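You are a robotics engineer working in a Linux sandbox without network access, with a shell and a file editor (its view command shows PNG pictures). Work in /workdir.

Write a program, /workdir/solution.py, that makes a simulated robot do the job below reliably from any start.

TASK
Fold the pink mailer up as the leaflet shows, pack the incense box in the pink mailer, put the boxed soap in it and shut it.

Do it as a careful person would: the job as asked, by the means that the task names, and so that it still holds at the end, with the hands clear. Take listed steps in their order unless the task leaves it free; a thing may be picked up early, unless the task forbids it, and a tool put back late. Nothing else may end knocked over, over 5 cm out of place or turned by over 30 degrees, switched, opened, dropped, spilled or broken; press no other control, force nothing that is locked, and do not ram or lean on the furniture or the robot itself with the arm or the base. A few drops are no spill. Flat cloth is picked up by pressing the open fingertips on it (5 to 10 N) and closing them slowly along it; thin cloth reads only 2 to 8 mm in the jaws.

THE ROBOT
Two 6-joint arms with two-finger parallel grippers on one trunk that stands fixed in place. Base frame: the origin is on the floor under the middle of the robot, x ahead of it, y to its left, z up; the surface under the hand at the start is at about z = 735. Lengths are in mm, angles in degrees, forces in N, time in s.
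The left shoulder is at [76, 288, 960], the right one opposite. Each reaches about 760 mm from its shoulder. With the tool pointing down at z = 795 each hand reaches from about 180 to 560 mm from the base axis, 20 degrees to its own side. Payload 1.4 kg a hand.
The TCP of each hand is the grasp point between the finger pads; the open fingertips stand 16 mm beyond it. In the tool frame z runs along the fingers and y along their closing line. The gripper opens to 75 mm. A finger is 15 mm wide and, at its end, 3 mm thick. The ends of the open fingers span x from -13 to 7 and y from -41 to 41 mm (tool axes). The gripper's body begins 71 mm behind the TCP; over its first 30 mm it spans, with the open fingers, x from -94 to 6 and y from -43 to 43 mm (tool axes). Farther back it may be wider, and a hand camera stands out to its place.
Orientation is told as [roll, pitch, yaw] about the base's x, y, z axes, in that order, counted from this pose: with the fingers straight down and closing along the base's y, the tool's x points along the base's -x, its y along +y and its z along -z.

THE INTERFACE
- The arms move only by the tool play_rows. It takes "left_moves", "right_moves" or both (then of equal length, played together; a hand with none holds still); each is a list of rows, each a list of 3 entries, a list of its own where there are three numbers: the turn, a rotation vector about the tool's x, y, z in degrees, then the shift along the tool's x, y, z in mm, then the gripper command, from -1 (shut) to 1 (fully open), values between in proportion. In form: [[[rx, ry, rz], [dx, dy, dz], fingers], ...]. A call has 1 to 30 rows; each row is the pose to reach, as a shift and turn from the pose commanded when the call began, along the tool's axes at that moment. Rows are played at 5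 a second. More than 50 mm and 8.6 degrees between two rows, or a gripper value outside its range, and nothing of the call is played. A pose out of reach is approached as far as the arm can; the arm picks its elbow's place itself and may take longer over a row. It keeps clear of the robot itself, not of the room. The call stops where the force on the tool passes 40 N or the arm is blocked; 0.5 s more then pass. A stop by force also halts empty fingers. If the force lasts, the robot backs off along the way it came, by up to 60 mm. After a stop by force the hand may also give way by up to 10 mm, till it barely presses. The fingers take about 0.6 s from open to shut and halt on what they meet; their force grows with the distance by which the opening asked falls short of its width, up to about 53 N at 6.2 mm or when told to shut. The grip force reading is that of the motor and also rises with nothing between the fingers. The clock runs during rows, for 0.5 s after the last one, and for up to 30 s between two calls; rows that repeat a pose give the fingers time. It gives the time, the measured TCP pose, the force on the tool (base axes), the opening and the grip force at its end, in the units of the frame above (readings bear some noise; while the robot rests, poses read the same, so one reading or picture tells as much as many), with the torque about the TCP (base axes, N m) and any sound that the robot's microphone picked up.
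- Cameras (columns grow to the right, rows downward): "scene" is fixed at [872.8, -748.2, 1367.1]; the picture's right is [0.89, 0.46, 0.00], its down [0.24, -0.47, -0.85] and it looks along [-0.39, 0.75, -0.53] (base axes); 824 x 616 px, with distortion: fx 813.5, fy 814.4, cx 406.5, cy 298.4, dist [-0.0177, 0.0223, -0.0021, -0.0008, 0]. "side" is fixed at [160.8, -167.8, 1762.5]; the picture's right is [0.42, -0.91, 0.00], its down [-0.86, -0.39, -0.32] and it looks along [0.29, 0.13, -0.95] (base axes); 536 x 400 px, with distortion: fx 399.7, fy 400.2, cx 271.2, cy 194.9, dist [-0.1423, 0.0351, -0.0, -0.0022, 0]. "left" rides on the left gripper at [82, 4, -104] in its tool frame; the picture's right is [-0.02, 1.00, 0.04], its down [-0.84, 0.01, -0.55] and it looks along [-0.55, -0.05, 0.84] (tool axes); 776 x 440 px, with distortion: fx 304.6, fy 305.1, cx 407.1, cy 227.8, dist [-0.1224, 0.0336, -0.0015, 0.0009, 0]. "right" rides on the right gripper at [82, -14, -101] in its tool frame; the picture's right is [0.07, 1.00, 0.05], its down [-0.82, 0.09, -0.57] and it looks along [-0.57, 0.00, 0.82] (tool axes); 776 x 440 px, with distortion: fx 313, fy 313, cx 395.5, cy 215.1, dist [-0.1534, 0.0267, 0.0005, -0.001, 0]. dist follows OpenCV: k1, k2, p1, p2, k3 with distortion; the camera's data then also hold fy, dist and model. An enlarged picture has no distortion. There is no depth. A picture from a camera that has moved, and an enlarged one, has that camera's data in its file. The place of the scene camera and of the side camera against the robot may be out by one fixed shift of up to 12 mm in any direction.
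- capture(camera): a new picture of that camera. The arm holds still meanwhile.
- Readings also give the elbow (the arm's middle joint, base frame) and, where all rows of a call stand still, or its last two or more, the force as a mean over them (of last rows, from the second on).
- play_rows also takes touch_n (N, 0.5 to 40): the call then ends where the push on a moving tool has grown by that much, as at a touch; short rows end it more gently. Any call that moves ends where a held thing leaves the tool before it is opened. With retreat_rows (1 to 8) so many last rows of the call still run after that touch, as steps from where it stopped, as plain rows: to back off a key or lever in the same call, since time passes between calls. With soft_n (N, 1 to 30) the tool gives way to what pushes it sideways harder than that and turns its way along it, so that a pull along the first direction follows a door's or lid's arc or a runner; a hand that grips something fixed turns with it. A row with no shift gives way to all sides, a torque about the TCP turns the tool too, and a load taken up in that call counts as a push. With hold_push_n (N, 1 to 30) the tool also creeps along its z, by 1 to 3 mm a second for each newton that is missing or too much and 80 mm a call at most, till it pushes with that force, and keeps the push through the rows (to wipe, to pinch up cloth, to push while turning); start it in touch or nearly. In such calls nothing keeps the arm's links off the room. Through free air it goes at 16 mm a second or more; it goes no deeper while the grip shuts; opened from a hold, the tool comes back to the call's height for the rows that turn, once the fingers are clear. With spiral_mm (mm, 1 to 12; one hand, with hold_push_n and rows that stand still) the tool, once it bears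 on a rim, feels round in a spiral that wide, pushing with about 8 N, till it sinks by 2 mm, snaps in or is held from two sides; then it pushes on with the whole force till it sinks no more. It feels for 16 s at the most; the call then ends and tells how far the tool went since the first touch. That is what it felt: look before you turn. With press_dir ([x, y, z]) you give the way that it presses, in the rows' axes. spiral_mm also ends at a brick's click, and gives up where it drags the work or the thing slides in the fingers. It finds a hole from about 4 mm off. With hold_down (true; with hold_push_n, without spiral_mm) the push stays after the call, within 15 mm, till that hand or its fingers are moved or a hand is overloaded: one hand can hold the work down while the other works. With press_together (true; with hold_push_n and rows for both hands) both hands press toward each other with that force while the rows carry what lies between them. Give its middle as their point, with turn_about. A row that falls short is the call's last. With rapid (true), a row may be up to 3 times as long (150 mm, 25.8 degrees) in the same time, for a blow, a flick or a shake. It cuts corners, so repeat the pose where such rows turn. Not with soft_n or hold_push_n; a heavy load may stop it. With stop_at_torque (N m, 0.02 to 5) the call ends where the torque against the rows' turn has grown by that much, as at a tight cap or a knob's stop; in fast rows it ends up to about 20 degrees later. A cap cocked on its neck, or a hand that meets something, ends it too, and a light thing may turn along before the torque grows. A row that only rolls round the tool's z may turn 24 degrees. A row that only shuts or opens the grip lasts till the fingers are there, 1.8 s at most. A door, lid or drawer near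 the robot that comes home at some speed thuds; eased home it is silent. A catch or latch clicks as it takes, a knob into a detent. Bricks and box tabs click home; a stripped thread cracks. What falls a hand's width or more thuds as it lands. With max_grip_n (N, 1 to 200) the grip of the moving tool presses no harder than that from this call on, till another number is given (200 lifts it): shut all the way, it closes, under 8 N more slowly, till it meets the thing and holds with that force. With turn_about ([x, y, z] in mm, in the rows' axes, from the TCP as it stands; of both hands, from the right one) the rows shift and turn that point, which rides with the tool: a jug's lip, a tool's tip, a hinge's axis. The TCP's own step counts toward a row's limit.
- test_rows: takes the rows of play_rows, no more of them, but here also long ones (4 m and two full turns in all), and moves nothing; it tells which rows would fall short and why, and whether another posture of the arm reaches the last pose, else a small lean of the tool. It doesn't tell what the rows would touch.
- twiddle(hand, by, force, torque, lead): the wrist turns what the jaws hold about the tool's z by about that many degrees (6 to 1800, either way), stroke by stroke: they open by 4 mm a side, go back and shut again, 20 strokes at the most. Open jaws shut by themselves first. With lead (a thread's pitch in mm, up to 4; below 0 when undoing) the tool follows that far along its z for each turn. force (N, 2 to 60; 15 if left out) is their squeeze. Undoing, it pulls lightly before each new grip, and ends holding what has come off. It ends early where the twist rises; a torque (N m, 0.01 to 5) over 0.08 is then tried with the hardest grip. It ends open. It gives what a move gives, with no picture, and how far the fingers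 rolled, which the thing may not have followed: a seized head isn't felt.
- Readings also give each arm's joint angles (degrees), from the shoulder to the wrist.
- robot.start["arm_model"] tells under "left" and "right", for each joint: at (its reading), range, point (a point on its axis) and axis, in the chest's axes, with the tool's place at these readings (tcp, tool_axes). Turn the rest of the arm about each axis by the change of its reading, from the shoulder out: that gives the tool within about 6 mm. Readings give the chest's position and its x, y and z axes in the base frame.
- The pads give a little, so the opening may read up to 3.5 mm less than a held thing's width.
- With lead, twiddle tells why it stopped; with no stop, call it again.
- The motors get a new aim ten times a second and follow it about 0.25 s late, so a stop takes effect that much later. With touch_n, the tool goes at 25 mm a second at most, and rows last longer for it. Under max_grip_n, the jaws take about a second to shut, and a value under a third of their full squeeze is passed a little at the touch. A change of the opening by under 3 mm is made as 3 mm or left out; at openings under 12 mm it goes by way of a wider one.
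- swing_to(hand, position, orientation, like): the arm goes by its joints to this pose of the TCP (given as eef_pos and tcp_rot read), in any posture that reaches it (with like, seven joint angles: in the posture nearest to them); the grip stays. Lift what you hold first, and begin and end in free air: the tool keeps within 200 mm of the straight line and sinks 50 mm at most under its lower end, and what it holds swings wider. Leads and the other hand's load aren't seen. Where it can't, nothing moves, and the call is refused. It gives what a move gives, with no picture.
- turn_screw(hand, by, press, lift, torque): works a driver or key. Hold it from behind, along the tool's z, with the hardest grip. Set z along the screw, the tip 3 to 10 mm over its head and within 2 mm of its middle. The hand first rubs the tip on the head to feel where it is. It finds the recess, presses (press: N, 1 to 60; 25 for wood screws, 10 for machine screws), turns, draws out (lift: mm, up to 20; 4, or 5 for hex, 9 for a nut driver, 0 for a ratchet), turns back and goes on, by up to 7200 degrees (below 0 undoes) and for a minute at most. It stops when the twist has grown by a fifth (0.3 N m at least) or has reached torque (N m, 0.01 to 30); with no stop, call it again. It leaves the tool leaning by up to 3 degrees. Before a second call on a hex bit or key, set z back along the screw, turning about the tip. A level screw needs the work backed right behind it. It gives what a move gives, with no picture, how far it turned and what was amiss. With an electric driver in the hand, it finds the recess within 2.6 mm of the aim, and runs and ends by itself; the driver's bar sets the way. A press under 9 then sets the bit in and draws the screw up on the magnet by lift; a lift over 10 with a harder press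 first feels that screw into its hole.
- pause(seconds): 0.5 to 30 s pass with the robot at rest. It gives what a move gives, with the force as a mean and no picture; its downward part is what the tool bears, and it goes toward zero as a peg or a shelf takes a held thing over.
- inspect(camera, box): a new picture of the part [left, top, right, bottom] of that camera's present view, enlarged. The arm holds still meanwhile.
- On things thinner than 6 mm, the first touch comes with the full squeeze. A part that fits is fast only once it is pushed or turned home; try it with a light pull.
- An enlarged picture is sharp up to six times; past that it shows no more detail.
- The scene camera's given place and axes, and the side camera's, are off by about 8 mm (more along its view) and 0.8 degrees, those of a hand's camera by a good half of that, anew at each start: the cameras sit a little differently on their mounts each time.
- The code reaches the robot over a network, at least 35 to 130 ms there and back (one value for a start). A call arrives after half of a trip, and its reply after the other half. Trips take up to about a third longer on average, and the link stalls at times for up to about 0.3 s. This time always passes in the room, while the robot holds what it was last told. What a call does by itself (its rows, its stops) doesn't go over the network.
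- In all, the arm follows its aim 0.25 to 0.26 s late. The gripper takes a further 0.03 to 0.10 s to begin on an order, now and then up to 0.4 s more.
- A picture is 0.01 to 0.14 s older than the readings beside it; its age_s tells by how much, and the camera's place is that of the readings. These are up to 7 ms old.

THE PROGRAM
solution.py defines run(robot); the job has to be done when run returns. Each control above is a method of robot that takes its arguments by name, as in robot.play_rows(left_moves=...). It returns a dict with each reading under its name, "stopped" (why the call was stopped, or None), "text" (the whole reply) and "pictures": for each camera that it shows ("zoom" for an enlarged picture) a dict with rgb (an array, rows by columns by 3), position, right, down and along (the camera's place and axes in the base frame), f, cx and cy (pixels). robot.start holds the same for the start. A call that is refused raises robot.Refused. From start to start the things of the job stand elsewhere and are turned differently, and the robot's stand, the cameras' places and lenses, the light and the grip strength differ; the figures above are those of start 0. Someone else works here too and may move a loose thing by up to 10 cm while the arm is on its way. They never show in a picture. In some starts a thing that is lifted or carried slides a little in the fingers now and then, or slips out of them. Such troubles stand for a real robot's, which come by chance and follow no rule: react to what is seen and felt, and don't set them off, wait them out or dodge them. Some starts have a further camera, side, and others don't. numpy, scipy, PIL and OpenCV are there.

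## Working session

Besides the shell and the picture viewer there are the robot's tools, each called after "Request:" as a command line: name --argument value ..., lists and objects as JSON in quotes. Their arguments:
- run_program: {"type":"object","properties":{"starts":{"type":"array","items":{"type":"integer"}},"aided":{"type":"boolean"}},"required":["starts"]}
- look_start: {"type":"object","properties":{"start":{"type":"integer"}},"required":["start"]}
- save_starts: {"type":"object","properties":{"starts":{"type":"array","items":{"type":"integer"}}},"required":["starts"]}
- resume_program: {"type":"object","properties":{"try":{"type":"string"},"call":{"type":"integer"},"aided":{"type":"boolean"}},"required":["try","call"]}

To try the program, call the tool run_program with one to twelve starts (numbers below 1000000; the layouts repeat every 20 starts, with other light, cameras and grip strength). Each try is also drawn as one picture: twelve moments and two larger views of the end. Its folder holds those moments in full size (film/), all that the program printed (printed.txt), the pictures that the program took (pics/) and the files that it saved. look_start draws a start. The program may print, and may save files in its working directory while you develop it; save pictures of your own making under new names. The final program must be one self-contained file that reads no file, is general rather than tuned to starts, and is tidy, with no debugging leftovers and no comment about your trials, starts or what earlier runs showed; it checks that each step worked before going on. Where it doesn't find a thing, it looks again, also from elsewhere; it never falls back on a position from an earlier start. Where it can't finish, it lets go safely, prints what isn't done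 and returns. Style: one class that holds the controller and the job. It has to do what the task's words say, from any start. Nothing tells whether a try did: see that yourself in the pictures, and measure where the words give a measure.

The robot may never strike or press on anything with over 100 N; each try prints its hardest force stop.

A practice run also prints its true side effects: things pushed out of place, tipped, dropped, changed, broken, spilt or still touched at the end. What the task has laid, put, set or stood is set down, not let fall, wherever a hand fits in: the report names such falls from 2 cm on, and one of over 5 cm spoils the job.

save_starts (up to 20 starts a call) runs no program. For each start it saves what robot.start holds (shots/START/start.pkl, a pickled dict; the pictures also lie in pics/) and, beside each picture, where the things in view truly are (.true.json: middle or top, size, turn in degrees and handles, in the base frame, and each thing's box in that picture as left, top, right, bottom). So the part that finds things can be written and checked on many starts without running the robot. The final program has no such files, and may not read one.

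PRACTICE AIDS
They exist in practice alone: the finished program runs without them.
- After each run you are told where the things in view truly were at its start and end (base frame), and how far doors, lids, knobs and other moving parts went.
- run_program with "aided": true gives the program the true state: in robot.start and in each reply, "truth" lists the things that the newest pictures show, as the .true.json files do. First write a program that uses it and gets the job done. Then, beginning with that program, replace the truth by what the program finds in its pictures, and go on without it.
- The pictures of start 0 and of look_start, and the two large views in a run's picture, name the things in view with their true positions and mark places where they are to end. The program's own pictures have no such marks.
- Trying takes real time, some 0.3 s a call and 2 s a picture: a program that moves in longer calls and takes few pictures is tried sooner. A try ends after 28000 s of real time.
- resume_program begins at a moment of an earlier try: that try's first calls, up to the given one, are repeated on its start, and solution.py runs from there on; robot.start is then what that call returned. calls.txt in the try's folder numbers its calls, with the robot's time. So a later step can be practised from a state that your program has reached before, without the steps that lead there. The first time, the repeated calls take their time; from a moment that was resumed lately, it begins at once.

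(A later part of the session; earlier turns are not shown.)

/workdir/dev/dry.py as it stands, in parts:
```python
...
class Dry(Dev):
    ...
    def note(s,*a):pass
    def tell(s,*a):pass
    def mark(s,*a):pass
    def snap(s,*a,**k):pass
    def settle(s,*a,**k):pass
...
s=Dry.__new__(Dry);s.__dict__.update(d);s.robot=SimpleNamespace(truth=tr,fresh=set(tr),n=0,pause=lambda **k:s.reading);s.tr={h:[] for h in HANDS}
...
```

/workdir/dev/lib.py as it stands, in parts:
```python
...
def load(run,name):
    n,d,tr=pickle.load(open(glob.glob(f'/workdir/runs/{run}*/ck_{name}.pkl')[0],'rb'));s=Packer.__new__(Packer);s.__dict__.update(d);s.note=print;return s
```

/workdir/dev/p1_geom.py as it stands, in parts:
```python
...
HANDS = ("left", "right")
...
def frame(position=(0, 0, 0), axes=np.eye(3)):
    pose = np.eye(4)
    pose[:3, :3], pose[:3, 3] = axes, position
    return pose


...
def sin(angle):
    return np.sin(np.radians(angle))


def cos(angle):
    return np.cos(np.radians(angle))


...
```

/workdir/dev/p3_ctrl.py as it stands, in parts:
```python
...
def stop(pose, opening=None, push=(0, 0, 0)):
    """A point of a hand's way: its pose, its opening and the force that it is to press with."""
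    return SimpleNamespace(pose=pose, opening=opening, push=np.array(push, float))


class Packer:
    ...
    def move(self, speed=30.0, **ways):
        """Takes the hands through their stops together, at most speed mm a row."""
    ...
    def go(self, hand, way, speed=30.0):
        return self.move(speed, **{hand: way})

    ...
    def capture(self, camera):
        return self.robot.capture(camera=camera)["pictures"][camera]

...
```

```bash
cd /workdir && cat dev/p4_job.py dev/harness.py dev/e.py dev/build.py dev/show.py dev/dry.py dev/shapes.py dev/lib.py
```

```text
    # ------------------------------------------------------------ the job

    def at(self, u, v, z, yaw=0.0, lean=(0.0, 0.0), opening=None, push=(0, 0, 0), side=1):
        """A stop in the mailer's frame, mirrored for side -1. At yaw 0 the nose points to the lid."""
        pose = hand_pose((side * u, v, z), 90 + side * yaw, (side * lean[0], lean[1]))
        return stop(self.mailer @ pose, opening, self.mailer[:3, :3] @ np.multiply(push, (side, 1, 1)))

    def look_at_blank(self, hand):
        view = self.blank_view(hand)
        pose = self.camera_pose(hand) @ inverse(view.camera)
        self.mailer = on_table(*pose[:2, 3], heading(pose))
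        self.note("blank", view.agreeing, pose[:3, 3], turn_vector(pose))

    def square_blank(self, goal):
        for _ in range(7):
            swing = wrapped(heading(goal) - heading(self.mailer))
            if abs(swing) < 3 and np.linalg.norm((goal - self.mailer)[:2, 3]) < 10:
                return
            swing = np.clip(swing, -40, 40)
            x, y = self.mailer[:2, 3]

            def press(hand, t, z, force):
                centre = (1 - t) * np.array([x, y]) + t * goal[:2, 3]
                spot = carry(on_table(*centre, (t - 0.5) * swing), (0, -SIDE[hand] * 100, z))
                return stop(hand_pose(spot, 0, (-5, -SIDE[hand] * 15)), 0, (0, 0, -force))

            self.move(**{hand: [press(hand, 0, 70, 0), press(hand, 0, 12, 0)] for hand in HANDS})
            self.settle(*HANDS, within=2)
            self.move(7, **{hand: [press(hand, 0, 0, 0)] + [press(hand, t, -1, 5) for t in np.linspace(0, 1, 5)]
                            + [press(hand, 1, 3, 0)] for hand in HANDS})
            self.move(**{hand: press(hand, 1, 110, 0) for hand in HANDS})
            self.look_at_blank("right")



import pickle, base64, zlib, time, traceback
np.set_printoptions(precision=1, suppress=True, linewidth=220)
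SHORT = {'front wall':'F','back wall':'B','lid':'lid','tuck flap':'tuck'}
for _s in ('left','right'):
    for _a,_b in (('front ear','fe'),('back ear','be'),('outer wall','o'),('wall top','t'),('inner wall','i'),('lid wing','w')): SHORT[_s+' '+_a]=_s[0].upper()+_b
class Proxy:
    def __init__(s, robot, n=0):
        s._r=robot; s.n=n; s.start=robot.start; s.Refused=robot.Refused; s.truth={}; s.fresh=set(); s.log=open('log.txt','w'); s.eat(robot.start)
    def eat(s,r):
        s.fresh=set()
        for t in r.get('truth',[]) or []: s.truth[t['name']]=t; s.fresh.add(t['name'])
    def __getattr__(s,name):
        f=getattr(s._r,name)
        def call(**kw):
            r=f(**kw); s.n+=1; s.eat(r)
            extra={k:v for k,v in r.items() if k not in('text','t','truth','pictures','taken') and not k.startswith(('left_','right_','chest','left joints allow','right joints allow')) and v is not None}
            if extra and name!='inspect': print('  !',s.n,name,str(extra)[:400],file=s.log,flush=True)
            return r
        return call
class Dev(Packer):
    snaps=True; nsnap=0
    def note(s,*a):
        print(*[round(float(v),2) if isinstance(v,(float,np.floating)) else v for v in a],file=s.robot.log,flush=True)
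    def mark(s,name):
        d={k:v for k,v in s.__dict__.items() if k!='robot'}
        d['lenses']={k:dict(v,rgb=np.zeros_like(v['rgb'])) for k,v in s.lenses.items()}
        d['reading']={k:v for k,v in s.reading.items() if k!='pictures'}
        pickle.dump((s.robot.n,d,s.robot.truth),open(f'ck_{name}.pkl','wb')); s.note('== mark',name,'call',s.robot.n,'t',s.reading['t'])
    def true_mailer(s):
        m=s.robot.truth['pink mailer']; return on_table(m['centre'][0],m['centre'][1],m['yaw'])
    def tell(s,label=''):
        T=s.robot.truth; o=[]
        if 'pink mailer' in T:
            m=T['pink mailer']; o.append('%s y%d t%d'%([int(v) for v in m['centre']],m['yaw'],m['tilt'])+('' if 'pink mailer' in s.robot.fresh else '?'))
            o+=['%s%d%s'%(b+':',T['pink mailer '+a]['now'],'' if 'pink mailer '+a in s.robot.fresh else '?') for a,b in SHORT.items() if 'pink mailer '+a in T and abs(T['pink mailer '+a]['now'])>=1]
        for h in HANDS:
            w=s.where(h)
            if w[2,3]<185 or abs(w[1,3])<300:
                B=inverse(s.mailer); f=lambda v,p=0:','.join('%.*f'%(p,x) for x in v)
                o.append('| %s %s e %s F %s w%.1f'%(h[0].upper(),f(carry(B,w[:3,3]),1),f(B[:3,:3]@(w-s.arms[h].goal)[:3,3],1),f(B[:3,:3]@s.reading[h+'_force']),s.reading[h+'_grip_width']))
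        s.note(label,*o)
    def snap(s,label,cams=('scene',),at=None,r=None):
        if s.snaps:
            pts=np.array([[u,v,z] for u in(-190,190) for v in(-110,170) for z in(0,150)]) if at is None else np.array(at)+r*np.r_[np.eye(3),-np.eye(3)]
            for c in cams:
                if c in HANDS: p=s.capture(c); pose=s.camera_pose(c)
                elif c in s.fixed: p,pose=s.zoom(c,carry(s.mailer,pts))
                else: continue
                s.nsnap+=1; n='s%03d_%s_%s'%(s.nsnap,label.replace(' ','_'),c)
                cv2.imwrite(n+'.png',p['rgb'][:,:,::-1])
                pickle.dump(dict(pic={k:v for k,v in p.items() if k!='rgb'},pose=pose,mailer=s.mailer,hands={h:(s.where(h),s.reading[h+'_grip_width']) for h in HANDS},truth={k:s.robot.truth[k] for k in s.robot.fresh}),open(n+'.pkl','wb'))
        s.tell(label)
def run(robot):
    t0=time.time()
    if STATE:
        n,d,tr=pickle.loads(zlib.decompress(base64.b64decode(STATE)))
        s=Dev.__new__(Dev); s.__dict__.update(d); s.robot=Proxy(robot,n); s.robot.truth={**tr,**s.robot.truth}; s.nsnap=0
    else: s=Dev(Proxy(robot))
    try: experiment(s)
    except Exception: s.note(traceback.format_exc()); print('EXC',traceback.format_exc()[-300:])
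    s.note('real time',int(time.time()-t0),'calls',s.robot.n)
def experiment(s):
    A=s.at
    L=lambda z,f=0:A(-10,25,z,45,(25,5),0,(0,0,-f),-1)
    def R(v,z,push=(0,0,0),l=10,u=30): return stop(A(u,v,z,90,(0,-l)).pose@frame((0,-37.5,0)),75,s.mailer[:3,:3]@push)
    s.move(left=[L(100),L(12)],right=[R(-130,100),R(-130,12)]); s.settle(*HANDS); s.snap('hover')
    s.go('left',[L(0),L(-1,14)],5)
    F=lambda:s.robot.truth['pink mailer front wall']['now']
    for l,f in ((3,7),(12,7),(22,3),(22,7),(32,3),(32,7)):
        s.note('--- lean',l,'force',f)
        s.go('right',[R(-127,25,l=l),R(-127,6,l=l)]); s.settle('right')
        s.go('right',[R(-127,0,l=l),R(-127,-1,(0,0,-1),l)],4)
        s.go('right',[R(-122,-1,(0,0,-1),l),R(-121,-1,(0,f,-1),l)],2); s.tell('edge')
        for a in (2,5,9):
            s.go('right',R(-59-62*cos(a),62*sin(a)-1,(0,f*cos(a),-f*sin(a)),l),1.5); s.tell('a%d'%a)
        s.go('right',[R(-123,9,l=l),R(-130,9,l=l),R(-130,25)],10); s.note('rest',F())
        s.go('right',[R(-110,25),R(-110,0,(0,0,-3)),R(-110,25)],10); s.note('flat',F())
import sys,glob,pickle,base64,zlib
d='/workdir/dev/'
src=''.join(open(f).read() for f in sorted(glob.glob(d+'p[0-9]*.py')))+open(d+'harness.py').read()+open(d+sys.argv[1]).read()
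st=''
if len(sys.argv)>2:
    f=glob.glob(f'/workdir/runs/{sys.argv[2]}*/ck_{sys.argv[3]}.pkl')[0];b=open(f,'rb').read();st=base64.b64encode(zlib.compress(b)).decode()
    print('resume',f.split('/')[3],'call',pickle.loads(b)[0])
src+=f'\nSTATE={st!r}\n'
compile(src,'solution.py','exec');open('/workdir/solution.py','w').write(src)
# show.py [run-prefix] [cols] [width] [filter]: prints log of newest run and tiles its snaps into /tmp/a.jpg
import sys,glob,cv2,numpy as np,os,re
a=sys.argv[1:]+[None]*4
run=sorted(glob.glob('/workdir/runs/'+(a[0] if a[0] and a[0]!='-' else '')+'*'))[-1];cols=int(a[1] or 3);w=int(a[2] or 520);h=w*3//4
print(run)
if not a[3] and os.path.exists(run+'/log.txt'): print(open(run+'/log.txt').read()[-7000:])
ims=[]
for f in sorted(glob.glob(run+'/s[0-9]*.png')):
    if a[3] and not re.search(a[3],os.path.basename(f)): continue
    im=cv2.imread(f)
    if im.shape[1]/im.shape[0]>1.5: m=(im.shape[1]-im.shape[0]*4//3)//2;im=im[:,m:-m]
    im=cv2.resize(im,(w,h),interpolation=cv2.INTER_AREA);im=(255*np.clip(im/np.percentile(im,99.5),0,1)**.75).astype(np.uint8)
    cv2.putText(im,os.path.basename(f)[1:-4],(4,16),0,.5,(0,255,255),1,cv2.LINE_AA);ims.append(im)
if ims:
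    cols=min(cols,len(ims))
    while len(ims)%cols: ims.append(ims[0]*0)
    cv2.imwrite('/tmp/a.jpg',np.vstack([np.hstack(ims[i:i+cols]) for i in range(0,len(ims),cols)]))
import sys,os,inspect as insp
os.chdir('/tmp');src=open('/workdir/solution.py').read();exec(compile(src,'/workdir/solution.py','exec'));exec(open('/workdir/dev/shapes.py').read())
n,d,tr=pickle.loads(zlib.decompress(base64.b64decode(STATE)))
LIM=float(sys.argv[1]) if len(sys.argv)>1 else 22
class Dry(Dev):
    dry=True;rows=0;calls=0
    def note(s,*a):pass
    def tell(s,*a):pass
    def mark(s,*a):pass
    def snap(s,*a,**k):pass
    def settle(s,*a,**k):pass
    def command_for(s,h,pt):
        r=Packer.command_for(s,h,pt);a=s.arms[h]
        s.tr[h].append((a.aim,a.angles,a.opening,difference(pt.pose,s.true_chain(h,a.angles)[0])));return r
    def read_angles(s,h): return s.arms[h].angles
    def play(s,cmds,**kw):
        N=max(map(len,s.tr.values()));w=(99,'',0,0);sh=999;ik=[0,0,''];s.rows+=N;s.calls+=1
        for i in range(N):
            T={h:s.tr[h][i] if s.tr[h] else (s.arms[h].aim,s.arms[h].angles,s.arms[h].opening,np.zeros(6)) for h in HANDS}
            for k in (0,1):
                c=clearance(s,{h:T[h][k] for h in HANDS},{h:T[h][2] for h in HANDS});sh=min(sh,c[2])
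                if c[0]<w[0]: w=(c[0],c[1],i,k)
            for h in HANDS:
                if np.linalg.norm(T[h][3][3:])>ik[1]: ik=[np.linalg.norm(T[h][3][:3]),np.linalg.norm(T[h][3][3:]),'%s %d %s'%(h,i,T[h][1].round())]
        s.tr={h:[] for h in HANDS};o=[]
        if w[0]<LIM: o.append('clear %.0f %s row %d/%d %s'%(w[0],w[1],w[2],N,('cmd','goal')[w[3]]))
        if sh<LIM: o.append('shelf %.0f'%sh)
        if ik[1]>3 or ik[0]>1: o.append('ik %.0fmm %.0fdeg %s'%tuple(ik))
        if o:
            fr=[f for f in insp.stack()[2:] if f.function!='go' and 'solution' in f.filename]
            print(fr[0].function,src.split('\n')[fr[0].lineno-1].strip()[:60],'::',' | '.join(o))
        return True
if os.path.exists('/workdir/dev/dry_extra.py'): exec(open('/workdir/dev/dry_extra.py').read())
s=Dry.__new__(Dry);s.__dict__.update(d);s.robot=SimpleNamespace(truth=tr,fresh=set(tr),n=0,pause=lambda **k:s.reading);s.tr={h:[] for h in HANDS}
experiment(s);print('dry: rows',s.rows,'calls',s.calls)
from scipy.spatial import ConvexHull,cKDTree
def _box(x,y,z): return np.array([[a,b,c] for a in x for b in y for c in z],float)
def _cyl(a,b,r):
    a=np.array(a,float);b=np.array(b,float);d=(b-a)/np.linalg.norm(b-a);u=np.cross(d,[.3,.5,.81]);u/=np.linalg.norm(u);v=np.cross(d,u)
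    return np.array([e+r*(u*np.cos(t)+v*np.sin(t)) for e in(a,b) for t in np.arange(10)*np.pi/5])
SECT=[(0,-6.5,2.3),(-29,-32,7),(-54,-55,18),(-69,-94,24),(-84,-94,24)]
def finger_hulls(s): return [np.r_[_box((a[1],6.3),(0,s*a[2]),(a[0],)),_box((b[1],6.3),(0,s*b[2]),(b[0],))] for a,b in zip(SECT,SECT[1:])]
BODY=[_box((-94,6),(-43,43),(-85,-104)),_cyl((-44,0,-104),(-44,0,-205),30),_box((-95,-73),(-15,15),(-104,-125))]
def cloud(hulls,gap=6):
    P=[]
    for h in hulls:
        for tri in h[ConvexHull(h).simplices]:
            n=int(max(np.linalg.norm(tri-np.roll(tri,1,0),axis=1))/gap)+1
            P+=[(i*tri[0]+j*tri[1]+(n-i-j)*tri[2])/n for i in range(n+1) for j in range(n+1-i)]
    P=np.array(P);_,k=np.unique(np.round(P/gap*1.3),axis=0,return_index=True);return P[k]
CAM=[_box((-15,80),(-4,4),(-130,-140)),_box((74,102),(-14,14),(-120,-150))]
WRIST=[_cyl((36,0,0),(97,0,0),30),_box((-30,90),(-20,20),(25,48)),_cyl((0,-36,74),(0,36,74),33)]
FORE=[_box((20,235),(-25,25),(-22,50))]
PARTS={'f+':finger_hulls(1),'f-':finger_hulls(-1),'body':BODY,'cam':CAM,'wrist':WRIST,'fore':FORE}
CLOUDS={k:cloud(v,12 if k=='fore' else 7) for k,v in PARTS.items()}
def part_poses(s,h,q,w,true=False):
    T,d,p=chain(s.arms[h].model,q);tip=T@FINGER_END
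    c=p[5]+d[5]*((p[4]-p[5])@d[5]);x=(p[4]-c)/np.linalg.norm(p[4]-c);z=p[3]-c;z-=x*(z@x);z/=np.linalg.norm(z)
    f=(p[3]-p[2])/np.linalg.norm(p[3]-p[2]);y=np.cross(z,x)
    P={'f+':tip@frame((0,w/2,0)),'f-':tip@frame((0,-w/2,0)),'body':tip,'cam':tip,'wrist':frame(c,np.array([x,y,z]).T),'fore':frame(p[2],np.array([f,y,np.cross(f,y)]).T)}
    G=s.true_chain(h,q)[0]@inverse(tip) if true else frame((0,0,225))
    return {k:G@v for k,v in P.items()}
NAMES=np.concatenate([[k]*len(v) for k,v in CLOUDS.items()])
def arm_cloud(s,h,q,w,true=False): return np.concatenate([carry(P,CLOUDS[k]) for k,P in part_poses(s,h,q,w,true).items()])
def clearance(s,qs,ws):
    A,B=[arm_cloud(s,h,qs[h],ws[h]) for h in HANDS]
    d,i=cKDTree(B,balanced_tree=False).query(A,distance_upper_bound=45);k=d.argmin()
    sh=min(np.hypot(np.maximum(C[:,0]-150,0),np.maximum(abs(C[:,2]-130)-30,0)).min() for C in (A,B))
    return (d[k],NAMES[k]+'/'+NAMES[i[k]],sh) if d[k]<45 else (45,'',sh)
import glob,pickle
exec(''.join(open(f).read() for f in sorted(glob.glob('/workdir/dev/p[0-9]*.py'))));exec(open('/workdir/dev/shapes.py').read())
np.set_printoptions(precision=1,suppress=True,linewidth=200)
def load(run,name):
    n,d,tr=pickle.load(open(glob.glob(f'/workdir/runs/{run}*/ck_{name}.pkl')[0],'rb'));s=Packer.__new__(Packer);s.__dict__.update(d);s.note=print;return s
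```

```bash
cd /workdir && ls runs runs/008* runs/009* start0 start0/pics pics | head -120; python3 -c "
import json
d=json.load(open('shots/14/pics/000_scene.true.json'))
print(json.dumps(d)[:6000])
"
```

```text
pics:

runs:
002_start7
003_start9
004_start11
004_start14
004_start5
005_start5
006_start5
007_start14
008_start14
009_start14

runs/008_start14:
calls.txt
ck_lift.pkl
ck_sq.pkl
film
film.png
log.txt
pics
printed.txt
s001_edge_scene.pkl
s001_edge_scene.png
s002_edge_right.pkl
s002_edge_right.png
s003_a10_scene.pkl
s003_a10_scene.png
s004_a10_right.pkl
s004_a10_right.png
s005_a25_scene.pkl
s005_a25_scene.png
s006_a25_right.pkl
s006_a25_right.png
solution.py

runs/009_start14:
calls.txt
film
film.png
log.txt
pics
printed.txt
s001_hover_scene.pkl
s001_hover_scene.png
solution.py

start0:
pics

start0/pics:
000_left.json
000_left.png
000_right.json
000_right.png
000_scene.json
000_scene.png
000_side.json
000_side.png
{"time_s": 0.0, "things": [{"name": "pink mailer", "centre": [419.0, -46.0, 745.0], "size": [186.0, 118.0, 3.0], "yaw": -113.0, "tilt": 0, "foot_top_z": [744.0, 747.0], "box": [306, 310, 463, 414]}, {"name": "incense box", "centre": [421.0, 310.0, 753.0], "size": [120.0, 36.0, 18.0], "yaw": -90.0, "tilt": 0, "foot_top_z": [744.0, 762.0], "box": [434, 208, 470, 252]}, {"name": "pink mailer inside", "top": [422.0, -47.0, 747.0], "size": [142.0, 91.0], "yaw": -113.0}, {"name": "boxed soap", "centre": [439.0, -341.0, 754.0], "size": [72.0, 46.0, 20.0], "yaw": -99.0, "tilt": 0, "foot_top_z": [744.0, 764.0], "box": [275, 489, 351, 566]}, {"name": "pink mailer left front ear", "centre": [383.0, 96.0, 745.0], "handles": [[395.0, 114.0, 745.0]], "moves": "turns", "axis": [0.92, -0.4, 0.0], "pivot": [371.0, 73.0, 745.0], "now": -0.0, "shut_open": [90.0, 0.0],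 "box": [367, 284, 417, 310]}, {"name": "pink mailer front wall", "centre": [336.0, -10.0, 745.0], "moves": "turns", "axis": [0.4, 0.92, 0.0], "pivot": [365.0, -22.0, 745.0], "now": 0.0, "shut_open": [90.0, 0.0], "box": [275, 295, 396, 372]}, {"name": "pink mailer left outer wall", "centre": [468.0, 69.0, 745.0], "moves": "turns", "axis": [0.92, -0.4, 0.0], "pivot": [456.0, 40.0, 745.0], "now": -0.0, "shut_open": [90.0, 0.0], "box": [399, 291, 490, 342]}, {"name": "pink mailer left wall top", "centre": [482.0, 101.0, 745.0], "moves": "turns", "axis": [0.92, -0.4, 0.0], "pivot": [481.0, 98.0, 745.0], "now": 0.0, "shut_open": [90.0, 0.0], "box": [427, 290, 490, 320]}, {"name": "pink mailer left inner wall", "centre": [496.0, 133.0, 745.0], "handles": [[505.0, 154.0, 745.0]], "moves": "turns", "axis": [0.92, -0.4, 0.0], "pivot": [483.0, 104.0, 745.0], "now": 0.0, "shut_open": [90.0, 0.0], "box": [430, 275, 511, 319]}, {"name": "pink mailer right front ear", "centre": [291.0, -117.0, 745.0], "handles": [[286.0, -137.0, 745.0]], "moves": "turns", "axis": [-0.92, 0.4, 0.0], "pivot": [299.0, -92.0, 745.0], "now": -0.0, "shut_open": [90.0, 0.0], "box": [252, 353, 305, 392]}, {"name": "pink mailer left back ear", "centre": [547.0, 26.0, 745.0], "handles": [[551.0, 46.0, 745.0]], "moves": "turns", "axis": [0.92, -0.4, 0.0], "pivot": [538.0, 1.0, 745.0], "now": 0.0, "shut_open": [90.0, 0.0], "box": [463, 326, 511, 360]}, {"name": "pink mailer back wall", "centre": [502.0, -82.0, 745.0], "moves": "turns", "axis": [-0.4, -0.92, 0.0], "pivot": [473.0, -69.0, 745.0], "now": -0.0, "shut_open": [90.0, 0.0], "box": [373, 342, 499, 435]}, {"name": "pink mailer right outer wall", "centre": [369.0, -160.0, 745.0], "moves": "turns", "axis": [-0.92, 0.4, 0.0], "pivot": [382.0, -131.0, 745.0],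 "now": -0.0, "shut_open": [90.0, 0.0], "box": [267, 373, 371, 443]}, {"name": "pressing board", "centre": [466.0, 69.0, 638.0], "size": [660.0, 510.0, 7.0], "yaw": -89.0, "tilt": 0, "foot_top_z": [635.0, 642.0]}, {"name": "pink mailer right wall top", "centre": [355.0, -192.0, 745.0], "moves": "turns", "axis": [-0.92, 0.4, 0.0], "pivot": [357.0, -189.0, 745.0], "now": 0.0, "shut_open": [90.0, 0.0], "box": [266, 399, 333, 444]}, {"name": "pink mailer right back ear", "centre": [454.0, -188.0, 745.0], "handles": [[442.0, -205.0, 745.0]], "moves": "turns", "axis": [-0.92, 0.4, 0.0], "pivot": [467.0, -164.0, 745.0], "now": 0.0, "shut_open": [90.0, 0.0], "box": [346, 412, 410, 454]}]}
```

View /workdir/start0/pics/000_scene.png

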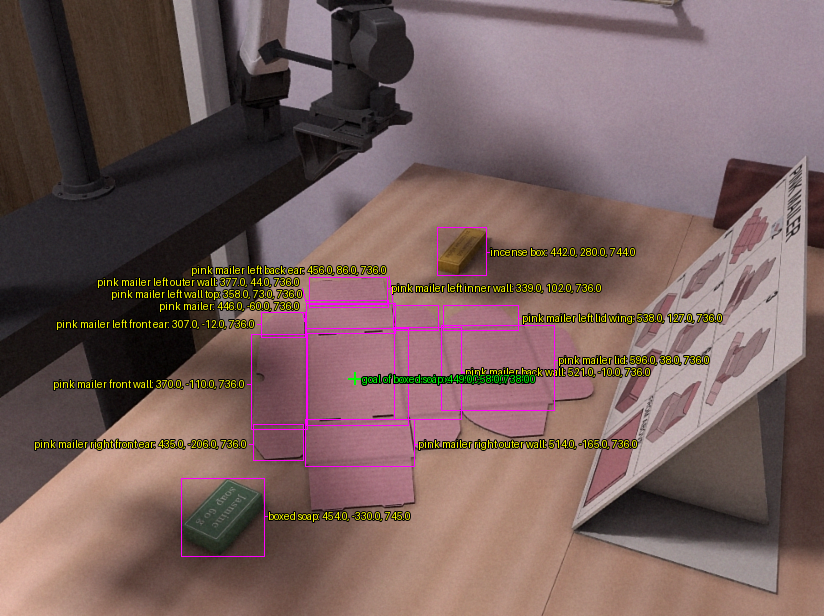

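```bash
cd /workdir && sed -i 's/^FORE=.*/FORE=[_box((20,225),(-20,20),(0,50))]/' dev/shapes.py && cat > dev/e.py <<'EOF'
def experiment(s):
    A=s.at
    L=lambda z,f=0:A(-30,0,z,0,(25,0),0,(0,0,-f),-1)
    def R(u,z,push=(0,0,0),l=10): return stop(A(u,0,z,0,(l,0)).pose@frame((0,37.5,0)),75,s.mailer[:3,:3]@push)
    s.move(left=[L(100),L(12)],right=[R(232,100),R(232,12)]); s.settle(*HANDS); s.snap('hover',at=(130,0,30),r=130)
    s.go('left',[L(0),L(-1,12)],5)
    F=lambda:[s.robot.truth['pink mailer right '+n]['now'] for n in('outer wall','wall top','inner wall')]
    s.mark('hold')
    for l,f,sp in ((8,3,2),(8,3,8),(8,6,4),(2,5,4),(18,3,4),(18,6,4),(30,5,4)):
        s.note('--- lean',l,'force',f,sp)
        s.go('right',[R(230,25,l=l),R(230,6,l=l)]); s.settle('right')
        s.go('right',[R(230,0,l=l),R(230,-1.5,(0,0,-1.5),l)],4); s.tell('down')
        s.go('right',[R(224,-1.5,(-1,0,-1.5),l),R(223,-1.5,(-f,0,-1.5),l)],2); s.tell('edge')
        s.go('right',[R(223,0,(-f,0,0),l),R(223,8,(-f,0,0),l)],sp); s.tell('8')
        s.go('right',R(222,16,(-f,0,0),l),sp); s.tell('16')
        if sum(F())>4:
            s.snap('up',('scene','right'),at=(200,0,20),r=70); s.mark('up'); break
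        s.go('right',[R(226,16,l=l),R(232,16,l=l),R(232,25)],10); s.note('rest',F())
EOF
python3 dev/build.py e.py 008 sq && python3 dev/dry.py
```

```text
resume 008_start14 call 89
dry: rows 172 calls 44
```

Request:
resume_program --try "008_start14" --call 89 --aided true

```text
start 14: the program ran to its end; ended at 129 s after 18 calls; force stops 0; side effects: mailer is still touched; mailer right inner is still touched; picture: runs/010_start14/film.png
truly, at the start (base frame, mm): pink mailer middle [419.0, -46.0, 745.0], turned -113.0 degrees; incense box middle [421.0, 310.0, 753.0], turned -90.0 degrees; pink mailer inside top [422.0, -47.0, 747.0], turned -113.0 degrees; boxed soap middle [439.0, -341.0, 754.0], turned -99.0 degrees; pink mailer left front ear middle [383.0, 96.0, 745.0], turned to -0.0 degrees (shut 90.0, open 0.0); pink mailer front wall middle [336.0, -10.0, 745.0], turned to 0.0 degrees (shut 90.0, open 0.0); pink mailer left outer wall middle [468.0, 69.0, 745.0], turned to -0.0 degrees (shut 90.0, open 0.0); pink mailer left wall top middle [482.0, 101.0, 745.0], turned to 0.0 degrees (shut 90.0, open 0.0); pink mailer left inner wall middle [496.0, 133.0, 745.0], turned to 0.0 degrees (shut 90.0, open 0.0); pink mailer right front ear middle [291.0, -117.0, 745.0], turned to -0.0 degrees (shut 90.0, open 0.0); pink mailer left back ear middle [547.0, 26.0, 745.0], turned to 0.0 degrees (shut 90.0, open 0.0); pink mailer back wall middle [502.0, -82.0, 745.0], turned to -0.0 degrees (shut 90.0, open 0.0); pink mailer right outer wall middle [369.0, -160.0, 745.0], turned to -0.0 degrees (shut 90.0, open 0.0); pressing board middle [466.0, 69.0, 638.0], turned -89.0 degrees; pink mailer right wall top middle [355.0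, -192.0, 745.0], turned to 0.0 degrees (shut 90.0, open 0.0); pink mailer right back ear middle [454.0, -188.0, 745.0], turned to 0.0 degrees (shut 90.0, open 0.0)
truly, at the end (base frame, mm): pink mailer middle [384.0, -1.0, 745.0], turned -95.0 degrees; incense box middle [421.0, 310.0, 753.0], turned -90.0 degrees; pink mailer inside top [388.0, -2.0, 747.0], turned -95.0 degrees; boxed soap middle [439.0, -341.0, 754.0], turned -99.0 degrees; pink mailer right inner wall middle [366.0, -194.0, 757.0], turned to 2.4 degrees (shut 90.0, open 0.0); pink mailer right wall top middle [369.0, -160.0, 751.0], turned to 2.8 degrees (shut 90.0, open 0.0); pink mailer right outer wall middle [372.0, -126.0, 748.0], turned to 4.9 degrees (shut 90.0, open 0.0); pink mailer back wall middle [474.0, -9.0, 745.0], turned to -0.0 degrees (shut 90.0, open 0.0); pink mailer front wall middle [294.0, 7.0, 745.0], turned to 0.0 degrees (shut 90.0, open 0.0); pink mailer right back ear middle [462.0, -125.0, 745.0], turned to 0.0 degrees (shut 90.0, open 0.0); pink mailer right front ear middle [284.0, -109.0, 745.0], turned to 0.0 degrees (shut 90.0, open 0.0); pink mailer left outer wall middle [395.0, 123.0, 745.0], turned to -0.0 degrees (shut 90.0, open 0.0); pink mailer left back ear middle [483.0, 106.0, 745.0], turned to 0.0 degrees (shut 90.0, open 0.0); pink mailer left front ear middle [305.0, 122.0, 745.0], turned to 0.0 degrees (shut 90.0, open 0.0); pink mailer lid middle [562.0, -17.0, 745.0], turned to -0.0 degrees (shut 90.0, open 0.0); pink mailer left wall top middle [398.0, 158.0, 745.0], turned to 0.0 degrees (shut 90.0, open 0.0)
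truly, parts that move: pink mailer left front ear turns from 90 (shut) to 0 (open) degrees: -0 at the start, -0 to -0 on the way, 0 at the end; pink mailer front wall turns from 90 (shut) to 0 (open) degrees: 0 at the start, 0 to 0 on the way, 0 at the end; pink mailer left outer wall turns from 90 (shut) to 0 (open) degrees: -0 at the start, -0 to -0 on the way, -0 at the end; pink mailer left wall top turns from 90 (shut) to 0 (open) degrees: 0 at the start, 0 to 0 on the way, 0 at the end; pink mailer left inner wall turns from 90 (shut) to 0 (open) degrees: 0 at the start, 0 to 0 on the way, 0 at the end; pink mailer right front ear turns from 90 (shut) to 0 (open) degrees: -0 at the start, -0 to -0 on the way, 0 at the end; pink mailer left back ear turns from 90 (shut) to 0 (open) degrees: 0 at the start, 0 to 0 on the way, 0 at the end; pink mailer back wall turns from 90 (shut) to 0 (open) degrees: -0 at the start, -0 to -0 on the way, -0 at the end
```

```bash
cd /workdir && python3 dev/show.py
```

```text
/workdir/runs/010_start14
hover [384, -1, 745] y-95 t0 | L 30.9,0.6,11.9 e 0.9,0.6,-0.1 F 0,-0,0 w0.0 | R 194.9,-0.4,18.5 e -0.2,-0.4,-0.0 F -2,-1,0 w75.0
== mark hold call 96 t 118.7
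--- lean 8 force 3 2
down [384, -1, 745] y-95 t0 | L 29.9,0.1,-1.3 e -0.1,0.1,-0.3 F 0,-0,10 w0.0 | R 192.7,-2.3,3.2 e -0.2,-2.3,-0.5 F 0,-0,3 w75.0
edge [384, -1, 745] y-95 t0 | L 29.8,0.1,-1.3 e -0.2,0.1,-0.3 F -1,-0,12 w0.0 | R 184.7,-1.6,3.5 e -1.1,-1.6,-0.2 F 4,-2,2 w75.0
8 [384, -1, 745] y-95 t0 Ro:2 Rt:1 | L 29.9,0.0,-1.3 e -0.1,0.0,-0.3 F -1,-0,12 w0.0 | R 184.7,-1.5,12.2 e -1.2,-1.5,-1.0 F 2,1,-1 w75.0
16 [384, -1, 745] y-95 t0 Ro:4 Rt:2 Ri:2 | L 29.9,0.0,-1.3 e -0.1,0.0,-0.3 F -1,-1,12 w0.0 | R 184.0,-1.7,21.0 e -0.9,-1.7,-0.3 F 4,-0,-0 w75.0
up [384, -1, 745] y-95 t0 Ro:4 Rt:2 Ri:2 | L 29.9,0.0,-1.3 e -0.1,0.0,-0.3 F -1,-1,12 w0.0 | R 184.0,-1.7,21.0 e -0.9,-1.7,-0.3 F 4,-0,-0 w75.0
== mark up call 107 t 129.2
real time 33 calls 107
```

View /tmp/a.jpg

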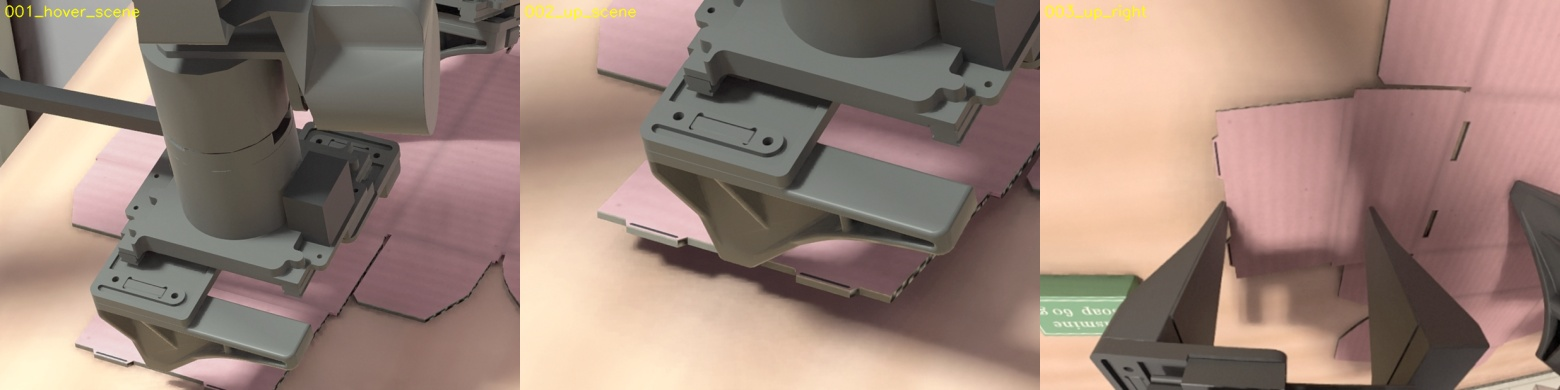

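```bash
cd /workdir && cat > dev/e.py <<'EOF'
def experiment(s):
    A=s.at
    def R(u,z,push=(0,0,0),l=8): return stop(A(u,0,z,0,(l,0)).pose@frame((0,37.5,0)),75,s.mailer[:3,:3]@push)
    F=lambda:[s.robot.truth['pink mailer right '+n]['now'] for n in('outer wall','wall top','inner wall')]
    def end(a):
        c=np.cumsum(a); return np.array([93.3,0])+np.array([62.9,6.8,61.5])@np.c_[cos(c),sin(c)]
    s.capture('scene')
    def P(a,f=2):
        e=end(np.array([1,.55,.48])*a); d=e-(93.3,0); d/=np.linalg.norm(d)
        return R(e[0]-1,e[1]-1,(-f*d[0],0,-f*d[1]),8+a*.5)
    for a in (10,20,30):
        s.go('right',[P(a-4),P(a)],5); s.tell('a%d'%a); s.note(F())
    e=end(np.array([1,.55,.48])*30)
    s.go('right',[P(30,0),R(e[0]+20,e[1]+25,l=23),R(e[0]+60,e[1]+25,l=23)],8); s.tell('released'); s.note(F())
    for t in (1,3,10):
        s.robot.pause(seconds=t); s.note(t,F())
    s.snap('rel',('scene','right'),at=(170,0,20),r=100); s.mark('rel')
EOF
python3 dev/build.py e.py 010 up && python3 dev/dry.py 2>&1 | tail -3
```

```text
resume 010_start14 call 107
    return self.robot.capture(camera=camera)["pictures"][camera]
           ^^^^^^^^^^^^^^^^^^
AttributeError: 'types.SimpleNamespace' object has no attribute 'capture'
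```

Request:
resume_program --try "010_start14" --call 107 --aided true

```text
start 14: the program ran to its end; ended at 154 s after 10 calls; force stops 0; side effects: mailer is still touched; picture: runs/011_start14/film.png
truly, at the start (base frame, mm): pink mailer middle [419.0, -46.0, 745.0], turned -113.0 degrees; incense box middle [421.0, 310.0, 753.0], turned -90.0 degrees; pink mailer inside top [422.0, -47.0, 747.0], turned -113.0 degrees; boxed soap middle [439.0, -341.0, 754.0], turned -99.0 degrees; pink mailer left front ear middle [383.0, 96.0, 745.0], turned to -0.0 degrees (shut 90.0, open 0.0); pink mailer front wall middle [336.0, -10.0, 745.0], turned to 0.0 degrees (shut 90.0, open 0.0); pink mailer left outer wall middle [468.0, 69.0, 745.0], turned to -0.0 degrees (shut 90.0, open 0.0); pink mailer left wall top middle [482.0, 101.0, 745.0], turned to 0.0 degrees (shut 90.0, open 0.0); pink mailer left inner wall middle [496.0, 133.0, 745.0], turned to 0.0 degrees (shut 90.0, open 0.0); pink mailer right front ear middle [291.0, -117.0, 745.0], turned to -0.0 degrees (shut 90.0, open 0.0); pink mailer left back ear middle [547.0, 26.0, 745.0], turned to 0.0 degrees (shut 90.0, open 0.0); pink mailer back wall middle [502.0, -82.0, 745.0], turned to -0.0 degrees (shut 90.0, open 0.0); pink mailer right outer wall middle [369.0, -160.0, 745.0], turned to -0.0 degrees (shut 90.0, open 0.0); pressing board middle [466.0, 69.0, 638.0], turned -89.0 degrees; pink mailer right wall top middle [355.0, -192.0, 745.0], turned to 0.0 degrees (shut 90.0, open 0.0); pink mailer right back ear middle [454.0, -188.0, 745.0], turned to 0.0 degrees (shut 90.0, open 0.0)
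truly, at the end (base frame, mm): pink mailer middle [384.0, -1.0, 745.0], turned -95.0 degrees; incense box middle [421.0, 310.0, 753.0], turned -90.0 degrees; pink mailer inside top [388.0, -2.0, 747.0], turned -95.0 degrees; boxed soap middle [439.0, -341.0, 754.0], turned -99.0 degrees; pink mailer back wall middle [474.0, -9.0, 745.0], turned to -0.0 degrees (shut 90.0, open 0.0); pink mailer front wall middle [294.0, 7.0, 745.0], turned to 0.0 degrees (shut 90.0, open 0.0); pink mailer right outer wall middle [372.0, -126.0, 745.0], turned to 0.0 degrees (shut 90.0, open 0.0); pink mailer right back ear middle [462.0, -125.0, 745.0], turned to 0.0 degrees (shut 90.0, open 0.0); pink mailer right front ear middle [284.0, -109.0, 745.0], turned to 0.0 degrees (shut 90.0, open 0.0); pink mailer right wall top middle [369.0, -161.0, 745.0], turned to 0.4 degrees (shut 90.0, open 0.0); pink mailer right inner wall middle [366.0, -195.0, 746.0], turned to 0.5 degrees (shut 90.0, open 0.0); pink mailer left outer wall middle [395.0, 123.0, 745.0], turned to -0.0 degrees (shut 90.0, open 0.0); pink mailer left back ear middle [483.0, 106.0, 745.0], turned to 0.0 degrees (shut 90.0, open 0.0); pink mailer left front ear middle [305.0, 122.0, 745.0], turned to 0.0 degrees (shut 90.0, open 0.0); pink mailer lid middle [562.0, -17.0, 745.0], turned to 0.0 degrees (shut 90.0, open 0.0); pink mailer left wall top middle [398.0, 158.0, 745.0], turned to 0.0 degrees (shut 90.0, open 0.0)
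truly, parts that move: pink mailer left front ear turns from 90 (shut) to 0 (open) degrees: -0 at the start, -0 to -0 on the way, 0 at the end; pink mailer front wall turns from 90 (shut) to 0 (open) degrees: 0 at the start, 0 to 0 on the way, 0 at the end; pink mailer left outer wall turns from 90 (shut) to 0 (open) degrees: -0 at the start, -0 to -0 on the way, -0 at the end; pink mailer left wall top turns from 90 (shut) to 0 (open) degrees: 0 at the start, 0 to 0 on the way, 0 at the end; pink mailer left inner wall turns from 90 (shut) to 0 (open) degrees: 0 at the start, 0 to 0 on the way, 0 at the end; pink mailer right front ear turns from 90 (shut) to 0 (open) degrees: -0 at the start, -0 to -0 on the way, 0 at the end; pink mailer left back ear turns from 90 (shut) to 0 (open) degrees: 0 at the start, 0 to 0 on the way, 0 at the end; pink mailer back wall turns from 90 (shut) to 0 (open) degrees: -0 at the start, -0 to -0 on the way, -0 at the end
```

```bash
cd /workdir && python3 dev/show.py
```

```text
/workdir/runs/011_start14
a10 [384, -1, 745] y-95 t0 | L 30.1,0.1,-1.6 e 0.1,0.1,-0.6 F -1,-1,12 w0.0 | R 174.8,2.4,42.7 e -7.2,2.4,1.2 F -0,0,-2 w75.0
[0.0, 0.4, 0.5]
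a20 [384, -1, 745] y-95 t0 | L 30.0,0.0,-1.6 e 0.0,0.0,-0.6 F -1,-1,11 w0.0 | R 162.8,1.1,75.6 e -5.5,1.1,-0.1 F 0,0,-1 w75.0
[0.0, 0.4, 0.5]
a30 [384, -1, 745] y-95 t0 | L 30.1,0.1,-1.6 e 0.1,0.1,-0.6 F -1,0,11 w0.0 | R 141.9,-0.7,102.7 e -5.0,-0.7,-1.1 F 0,-1,-0 w75.0
[0.0, 0.4, 0.5]
released [384, -1, 745] y-95 t0 | L 30.1,0.1,-1.6 e 0.1,0.1,-0.6 F -1,-1,12 w0.0 | R 207.8,0.5,130.3 e -0.0,0.5,0.5 F -0,0,-0 w75.0
[0.0, 0.4, 0.5]
1 [0.0, 0.4, 0.5]
3 [0.0, 0.4, 0.5]
10 [0.0, 0.4, 0.5]
rel [384, -1, 745] y-95 t0 | L 30.1,0.1,-1.6 e 0.1,0.1,-0.6 F -1,-1,12 w0.0 | R 207.8,0.5,130.3 e -0.0,0.5,0.5 F -0,0,-0 w75.0
== mark rel call 117 t 138.4
real time 44 calls 117
```

```bash
cd /workdir && sed -i 's/    def settle(s,\*a,\*\*k):pass/    def settle(s,*a,**k):pass\n    def capture(s,*a,**k):pass/' dev/dry.py && cat > dev/e.py <<'EOF'
def experiment(s):
    A=s.at
    def R(u,z,push=(0,0,0),l=8): return stop(A(u,0,z,0,(l,0)).pose@frame((0,37.5,0)),75,s.mailer[:3,:3]@push)
    F=lambda:[s.robot.truth['pink mailer right '+n]['now'] for n in('outer wall','wall top','inner wall')]
    s.capture('scene')
    for t in (1,3,6):
        s.robot.pause(seconds=t); s.note(t,F())
    def again(f):
        l=8
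        s.go('right',[R(232,25),R(230,6,l=l)]); s.settle('right')
        s.go('right',[R(230,0,l=l),R(230,-1.5,(0,0,-1.5),l),R(224,-1.5,(-1,0,-1.5),l),R(223,-1.5,(-f,0,-1.5),l),R(223,0,(-f,0,0),l),R(222,14,(-f,0,0),l)],4); s.tell('again')
    if sum(F())<3: again(4)
    for l in (8,16,24,32,40,48,56):
        s.go('right',R(222,14,(-4,0,0),l),4); s.tell('l%d'%l); s.note(F())
    s.snap('rel',('scene','right'),at=(170,0,20),r=100); s.mark('rel')
EOF
python3 dev/build.py e.py 010 up && python3 dev/dry.py 2>&1 | tail -3
```

```text
resume 010_start14 call 107
dry: rows 17 calls 7
```

Request:
resume_program --try "010_start14" --call 107 --aided true

```text
start 14: the program ran to its end; ended at 149 s after 13 calls; force stops 0; side effects: mailer is still touched; picture: runs/012_start14/film.png
truly, at the start (base frame, mm): pink mailer middle [419.0, -46.0, 745.0], turned -113.0 degrees; incense box middle [421.0, 310.0, 753.0], turned -90.0 degrees; pink mailer inside top [422.0, -47.0, 747.0], turned -113.0 degrees; boxed soap middle [439.0, -341.0, 754.0], turned -99.0 degrees; pink mailer left front ear middle [383.0, 96.0, 745.0], turned to -0.0 degrees (shut 90.0, open 0.0); pink mailer front wall middle [336.0, -10.0, 745.0], turned to 0.0 degrees (shut 90.0, open 0.0); pink mailer left outer wall middle [468.0, 69.0, 745.0], turned to -0.0 degrees (shut 90.0, open 0.0); pink mailer left wall top middle [482.0, 101.0, 745.0], turned to 0.0 degrees (shut 90.0, open 0.0); pink mailer left inner wall middle [496.0, 133.0, 745.0], turned to 0.0 degrees (shut 90.0, open 0.0); pink mailer right front ear middle [291.0, -117.0, 745.0], turned to -0.0 degrees (shut 90.0, open 0.0); pink mailer left back ear middle [547.0, 26.0, 745.0], turned to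 0.0 degrees (shut 90.0, open 0.0); pink mailer back wall middle [502.0, -82.0, 745.0], turned to -0.0 degrees (shut 90.0, open 0.0); pink mailer right outer wall middle [369.0, -160.0, 745.0], turned to -0.0 degrees (shut 90.0, open 0.0); pressing board middle [466.0, 69.0, 638.0], turned -89.0 degrees; pink mailer right wall top middle [355.0, -192.0, 745.0], turned to 0.0 degrees (shut 90.0, open 0.0); pink mailer right back ear middle [454.0, -188.0, 745.0], turned to 0.0 degrees (shut 90.0, open 0.0)
truly, at the end (base frame, mm): pink mailer middle [384.0, -1.0, 745.0], turned -95.0 degrees; incense box middle [421.0, 310.0, 753.0], turned -90.0 degrees; pink mailer inside top [388.0, -2.0, 747.0], turned -95.0 degrees; boxed soap middle [439.0, -341.0, 754.0], turned -99.0 degrees; pink mailer right inner wall middle [366.0, -195.0, 746.0], turned to 0.9 degrees (shut 90.0, open 0.0); pink mailer right wall top middle [369.0, -161.0, 745.0], turned to 0.7 degrees (shut 90.0, open 0.0); pink mailer back wall middle [474.0, -9.0, 745.0], turned to -0.0 degrees (shut 90.0, open 0.0); pink mailer front wall middle [294.0, 7.0, 745.0], turned to 0.0 degrees (shut 90.0, open 0.0); pink mailer right outer wall middle [372.0, -126.0, 745.0], turned to -0.0 degrees (shut 90.0, open 0.0); pink mailer right back ear middle [462.0, -125.0, 745.0], turned to 0.0 degrees (shut 90.0, open 0.0); pink mailer right front ear middle [284.0, -109.0, 745.0], turned to 0.0 degrees (shut 90.0, open 0.0); pink mailer left outer wall middle [395.0, 123.0, 745.0], turned to -0.0 degrees (shut 90.0, open 0.0); pink mailer left back ear middle [483.0, 106.0, 745.0], turned to 0.0 degrees (shut 90.0, open 0.0); pink mailer left front ear middle [305.0, 122.0, 745.0], turned to 0.0 degrees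 (shut 90.0, open 0.0); pink mailer lid middle [562.0, -17.0, 745.0], turned to 0.0 degrees (shut 90.0, open 0.0); pink mailer left wall top middle [398.0, 158.0, 745.0], turned to 0.0 degrees (shut 90.0, open 0.0)
truly, parts that move: pink mailer left front ear turns from 90 (shut) to 0 (open) degrees: -0 at the start, -0 to -0 on the way, 0 at the end; pink mailer front wall turns from 90 (shut) to 0 (open) degrees: 0 at the start, 0 to 0 on the way, 0 at the end; pink mailer left outer wall turns from 90 (shut) to 0 (open) degrees: -0 at the start, -0 to -0 on the way, -0 at the end; pink mailer left wall top turns from 90 (shut) to 0 (open) degrees: 0 at the start, 0 to 0 on the way, 0 at the end; pink mailer left inner wall turns from 90 (shut) to 0 (open) degrees: 0 at the start, 0 to 0 on the way, 0 at the end; pink mailer right front ear turns from 90 (shut) to 0 (open) degrees: -0 at the start, -0 to -0 on the way, 0 at the end; pink mailer left back ear turns from 90 (shut) to 0 (open) degrees: 0 at the start, 0 to 0 on the way, 0 at the end; pink mailer back wall turns from 90 (shut) to 0 (open) degrees: -0 at the start, -0 to -0 on the way, -0 at the end
```

```bash
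cd /workdir && python3 dev/show.py
```

```text
/workdir/runs/012_start14
1 [4.9, 2.8, 2.4]
3 [4.9, 2.8, 2.4]
6 [4.9, 2.8, 2.4]
l8 [384, -1, 745] y-95 t0 Ro:4 Rt:2 Ri:2 | L 30.0,-0.1,-1.2 e 0.0,-0.1,-0.2 F -0,-0,13 w0.0 | R 183.7,-1.6,19.3 e -1.1,-1.6,0.1 F 5,1,1 w75.0
[4.3, 2.8, 2.4]
l16 [384, -1, 745] y-95 t0 Ro:3 Rt:3 Ri:2 | L 30.0,-0.1,-1.2 e 0.0,-0.1,-0.2 F -1,-2,11 w0.0 | R 183.9,-1.8,24.7 e -2.1,-1.8,0.4 F 3,1,-0 w75.0
[3.9, 3.0, 2.7]
l24 [384, -1, 745] y-95 t0 Ro:3 Rt:3 Ri:2 | L 30.0,-0.1,-1.2 e 0.0,-0.1,-0.2 F -1,-2,12 w0.0 | R 186.2,-1.7,29.5 e -1.6,-1.7,0.2 F 3,3,-1 w75.0
[3.8, 3.1, 2.7]
l32 [384, -1, 745] y-95 t0 Ro:3 Rt:3 Ri:2 | L 30.0,-0.1,-1.2 e 0.0,-0.1,-0.2 F -2,-1,12 w0.0 | R 189.0,-2.0,34.3 e -1.2,-2.0,0.5 F 3,0,0 w75.0
[3.9, 3.2, 2.9]
l40 [384, -1, 745] y-95 t0 Ro:3 Rt:3 Ri:2 | L 30.1,-0.2,-1.2 e 0.1,-0.2,-0.2 F -2,-1,12 w0.0 | R 192.7,-2.6,38.8 e -0.6,-2.6,0.7 F 2,-2,1 w75.0
[3.9, 3.2, 2.9]
l48 [384, -1, 745] y-95 t0 | L 30.1,-0.0,-1.2 e 0.1,-0.0,-0.2 F -2,-1,11 w0.0 | R 186.7,-1.8,48.6 e -10.2,-1.8,6.7 F -0,1,-0 w75.0
[-0.0, 0.7, 0.9]
l56 [384, -1, 745] y-95 t0 | L 30.0,-0.1,-1.2 e 0.0,-0.1,-0.2 F -1,0,11 w0.0 | R 191.6,-2.2,52.0 e -9.4,-2.2,7.0 F -1,-0,0 w75.0
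[-0.0, 0.7, 0.9]
rel [384, -1, 745] y-95 t0 | L 30.0,-0.1,-1.2 e 0.0,-0.1,-0.2 F -1,0,11 w0.0 | R 191.6,-2.2,52.0 e -9.4,-2.2,7.0 F -1,-0,0 w75.0
== mark rel call 120 t 148.5
real time 40 calls 120
```

```bash
cd /workdir && cat > dev/e.py <<'EOF'
def experiment(s):
    A=s.at
    def R(u,z,push=(0,0,0),l=8): return stop(A(u,0,z,0,(l,0)).pose@frame((0,37.5,0)),75,s.mailer[:3,:3]@push)
    F=lambda:[s.robot.truth['pink mailer right '+n]['now'] for n in('outer wall','wall top','inner wall')]
    s.capture('scene')
    def end(a):
        c=np.cumsum(a); return np.array([93.3,0])+np.array([62.9,6.8,61.5])@np.c_[cos(c),sin(c)]
    def P(a,f=4):
        e=end(np.array([1,.6,.55])*a); d=e-(93.3,0); d/=np.linalg.norm(d)
        return R(e[0]-2,e[1]-1,(-f*d[0],0,-f*d[1]*.5),8+a)
    for top in (3,6,10,16,24,32):
        f=4
        s.go('right',[R(240,s.arms['right'].goal[2,3]),R(230,6)]); s.settle('right',within=1.5); s.note('rest',F())
        s.go('right',[R(230,0),R(230,-1.5,(0,0,-1.5)),R(224,-1.5,(-1,0,-1.5)),R(223,-1.5,(-f,0,-1.5)),R(223,0,(-f,0,0))],4); s.note('edge',F())
        for a in np.linspace(0,top,4)[1:]:
            s.go('right',P(a),5); s.tell('a%d'%a); s.note(F())
    s.snap('rel',('scene','right'),at=(170,0,20),r=100); s.mark('rel')
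EOF
python3 dev/build.py e.py 010 up && python3 dev/dry.py 2>&1 | tail -3
```

```text
resume 010_start14 call 107
dry: rows 148 calls 30
```

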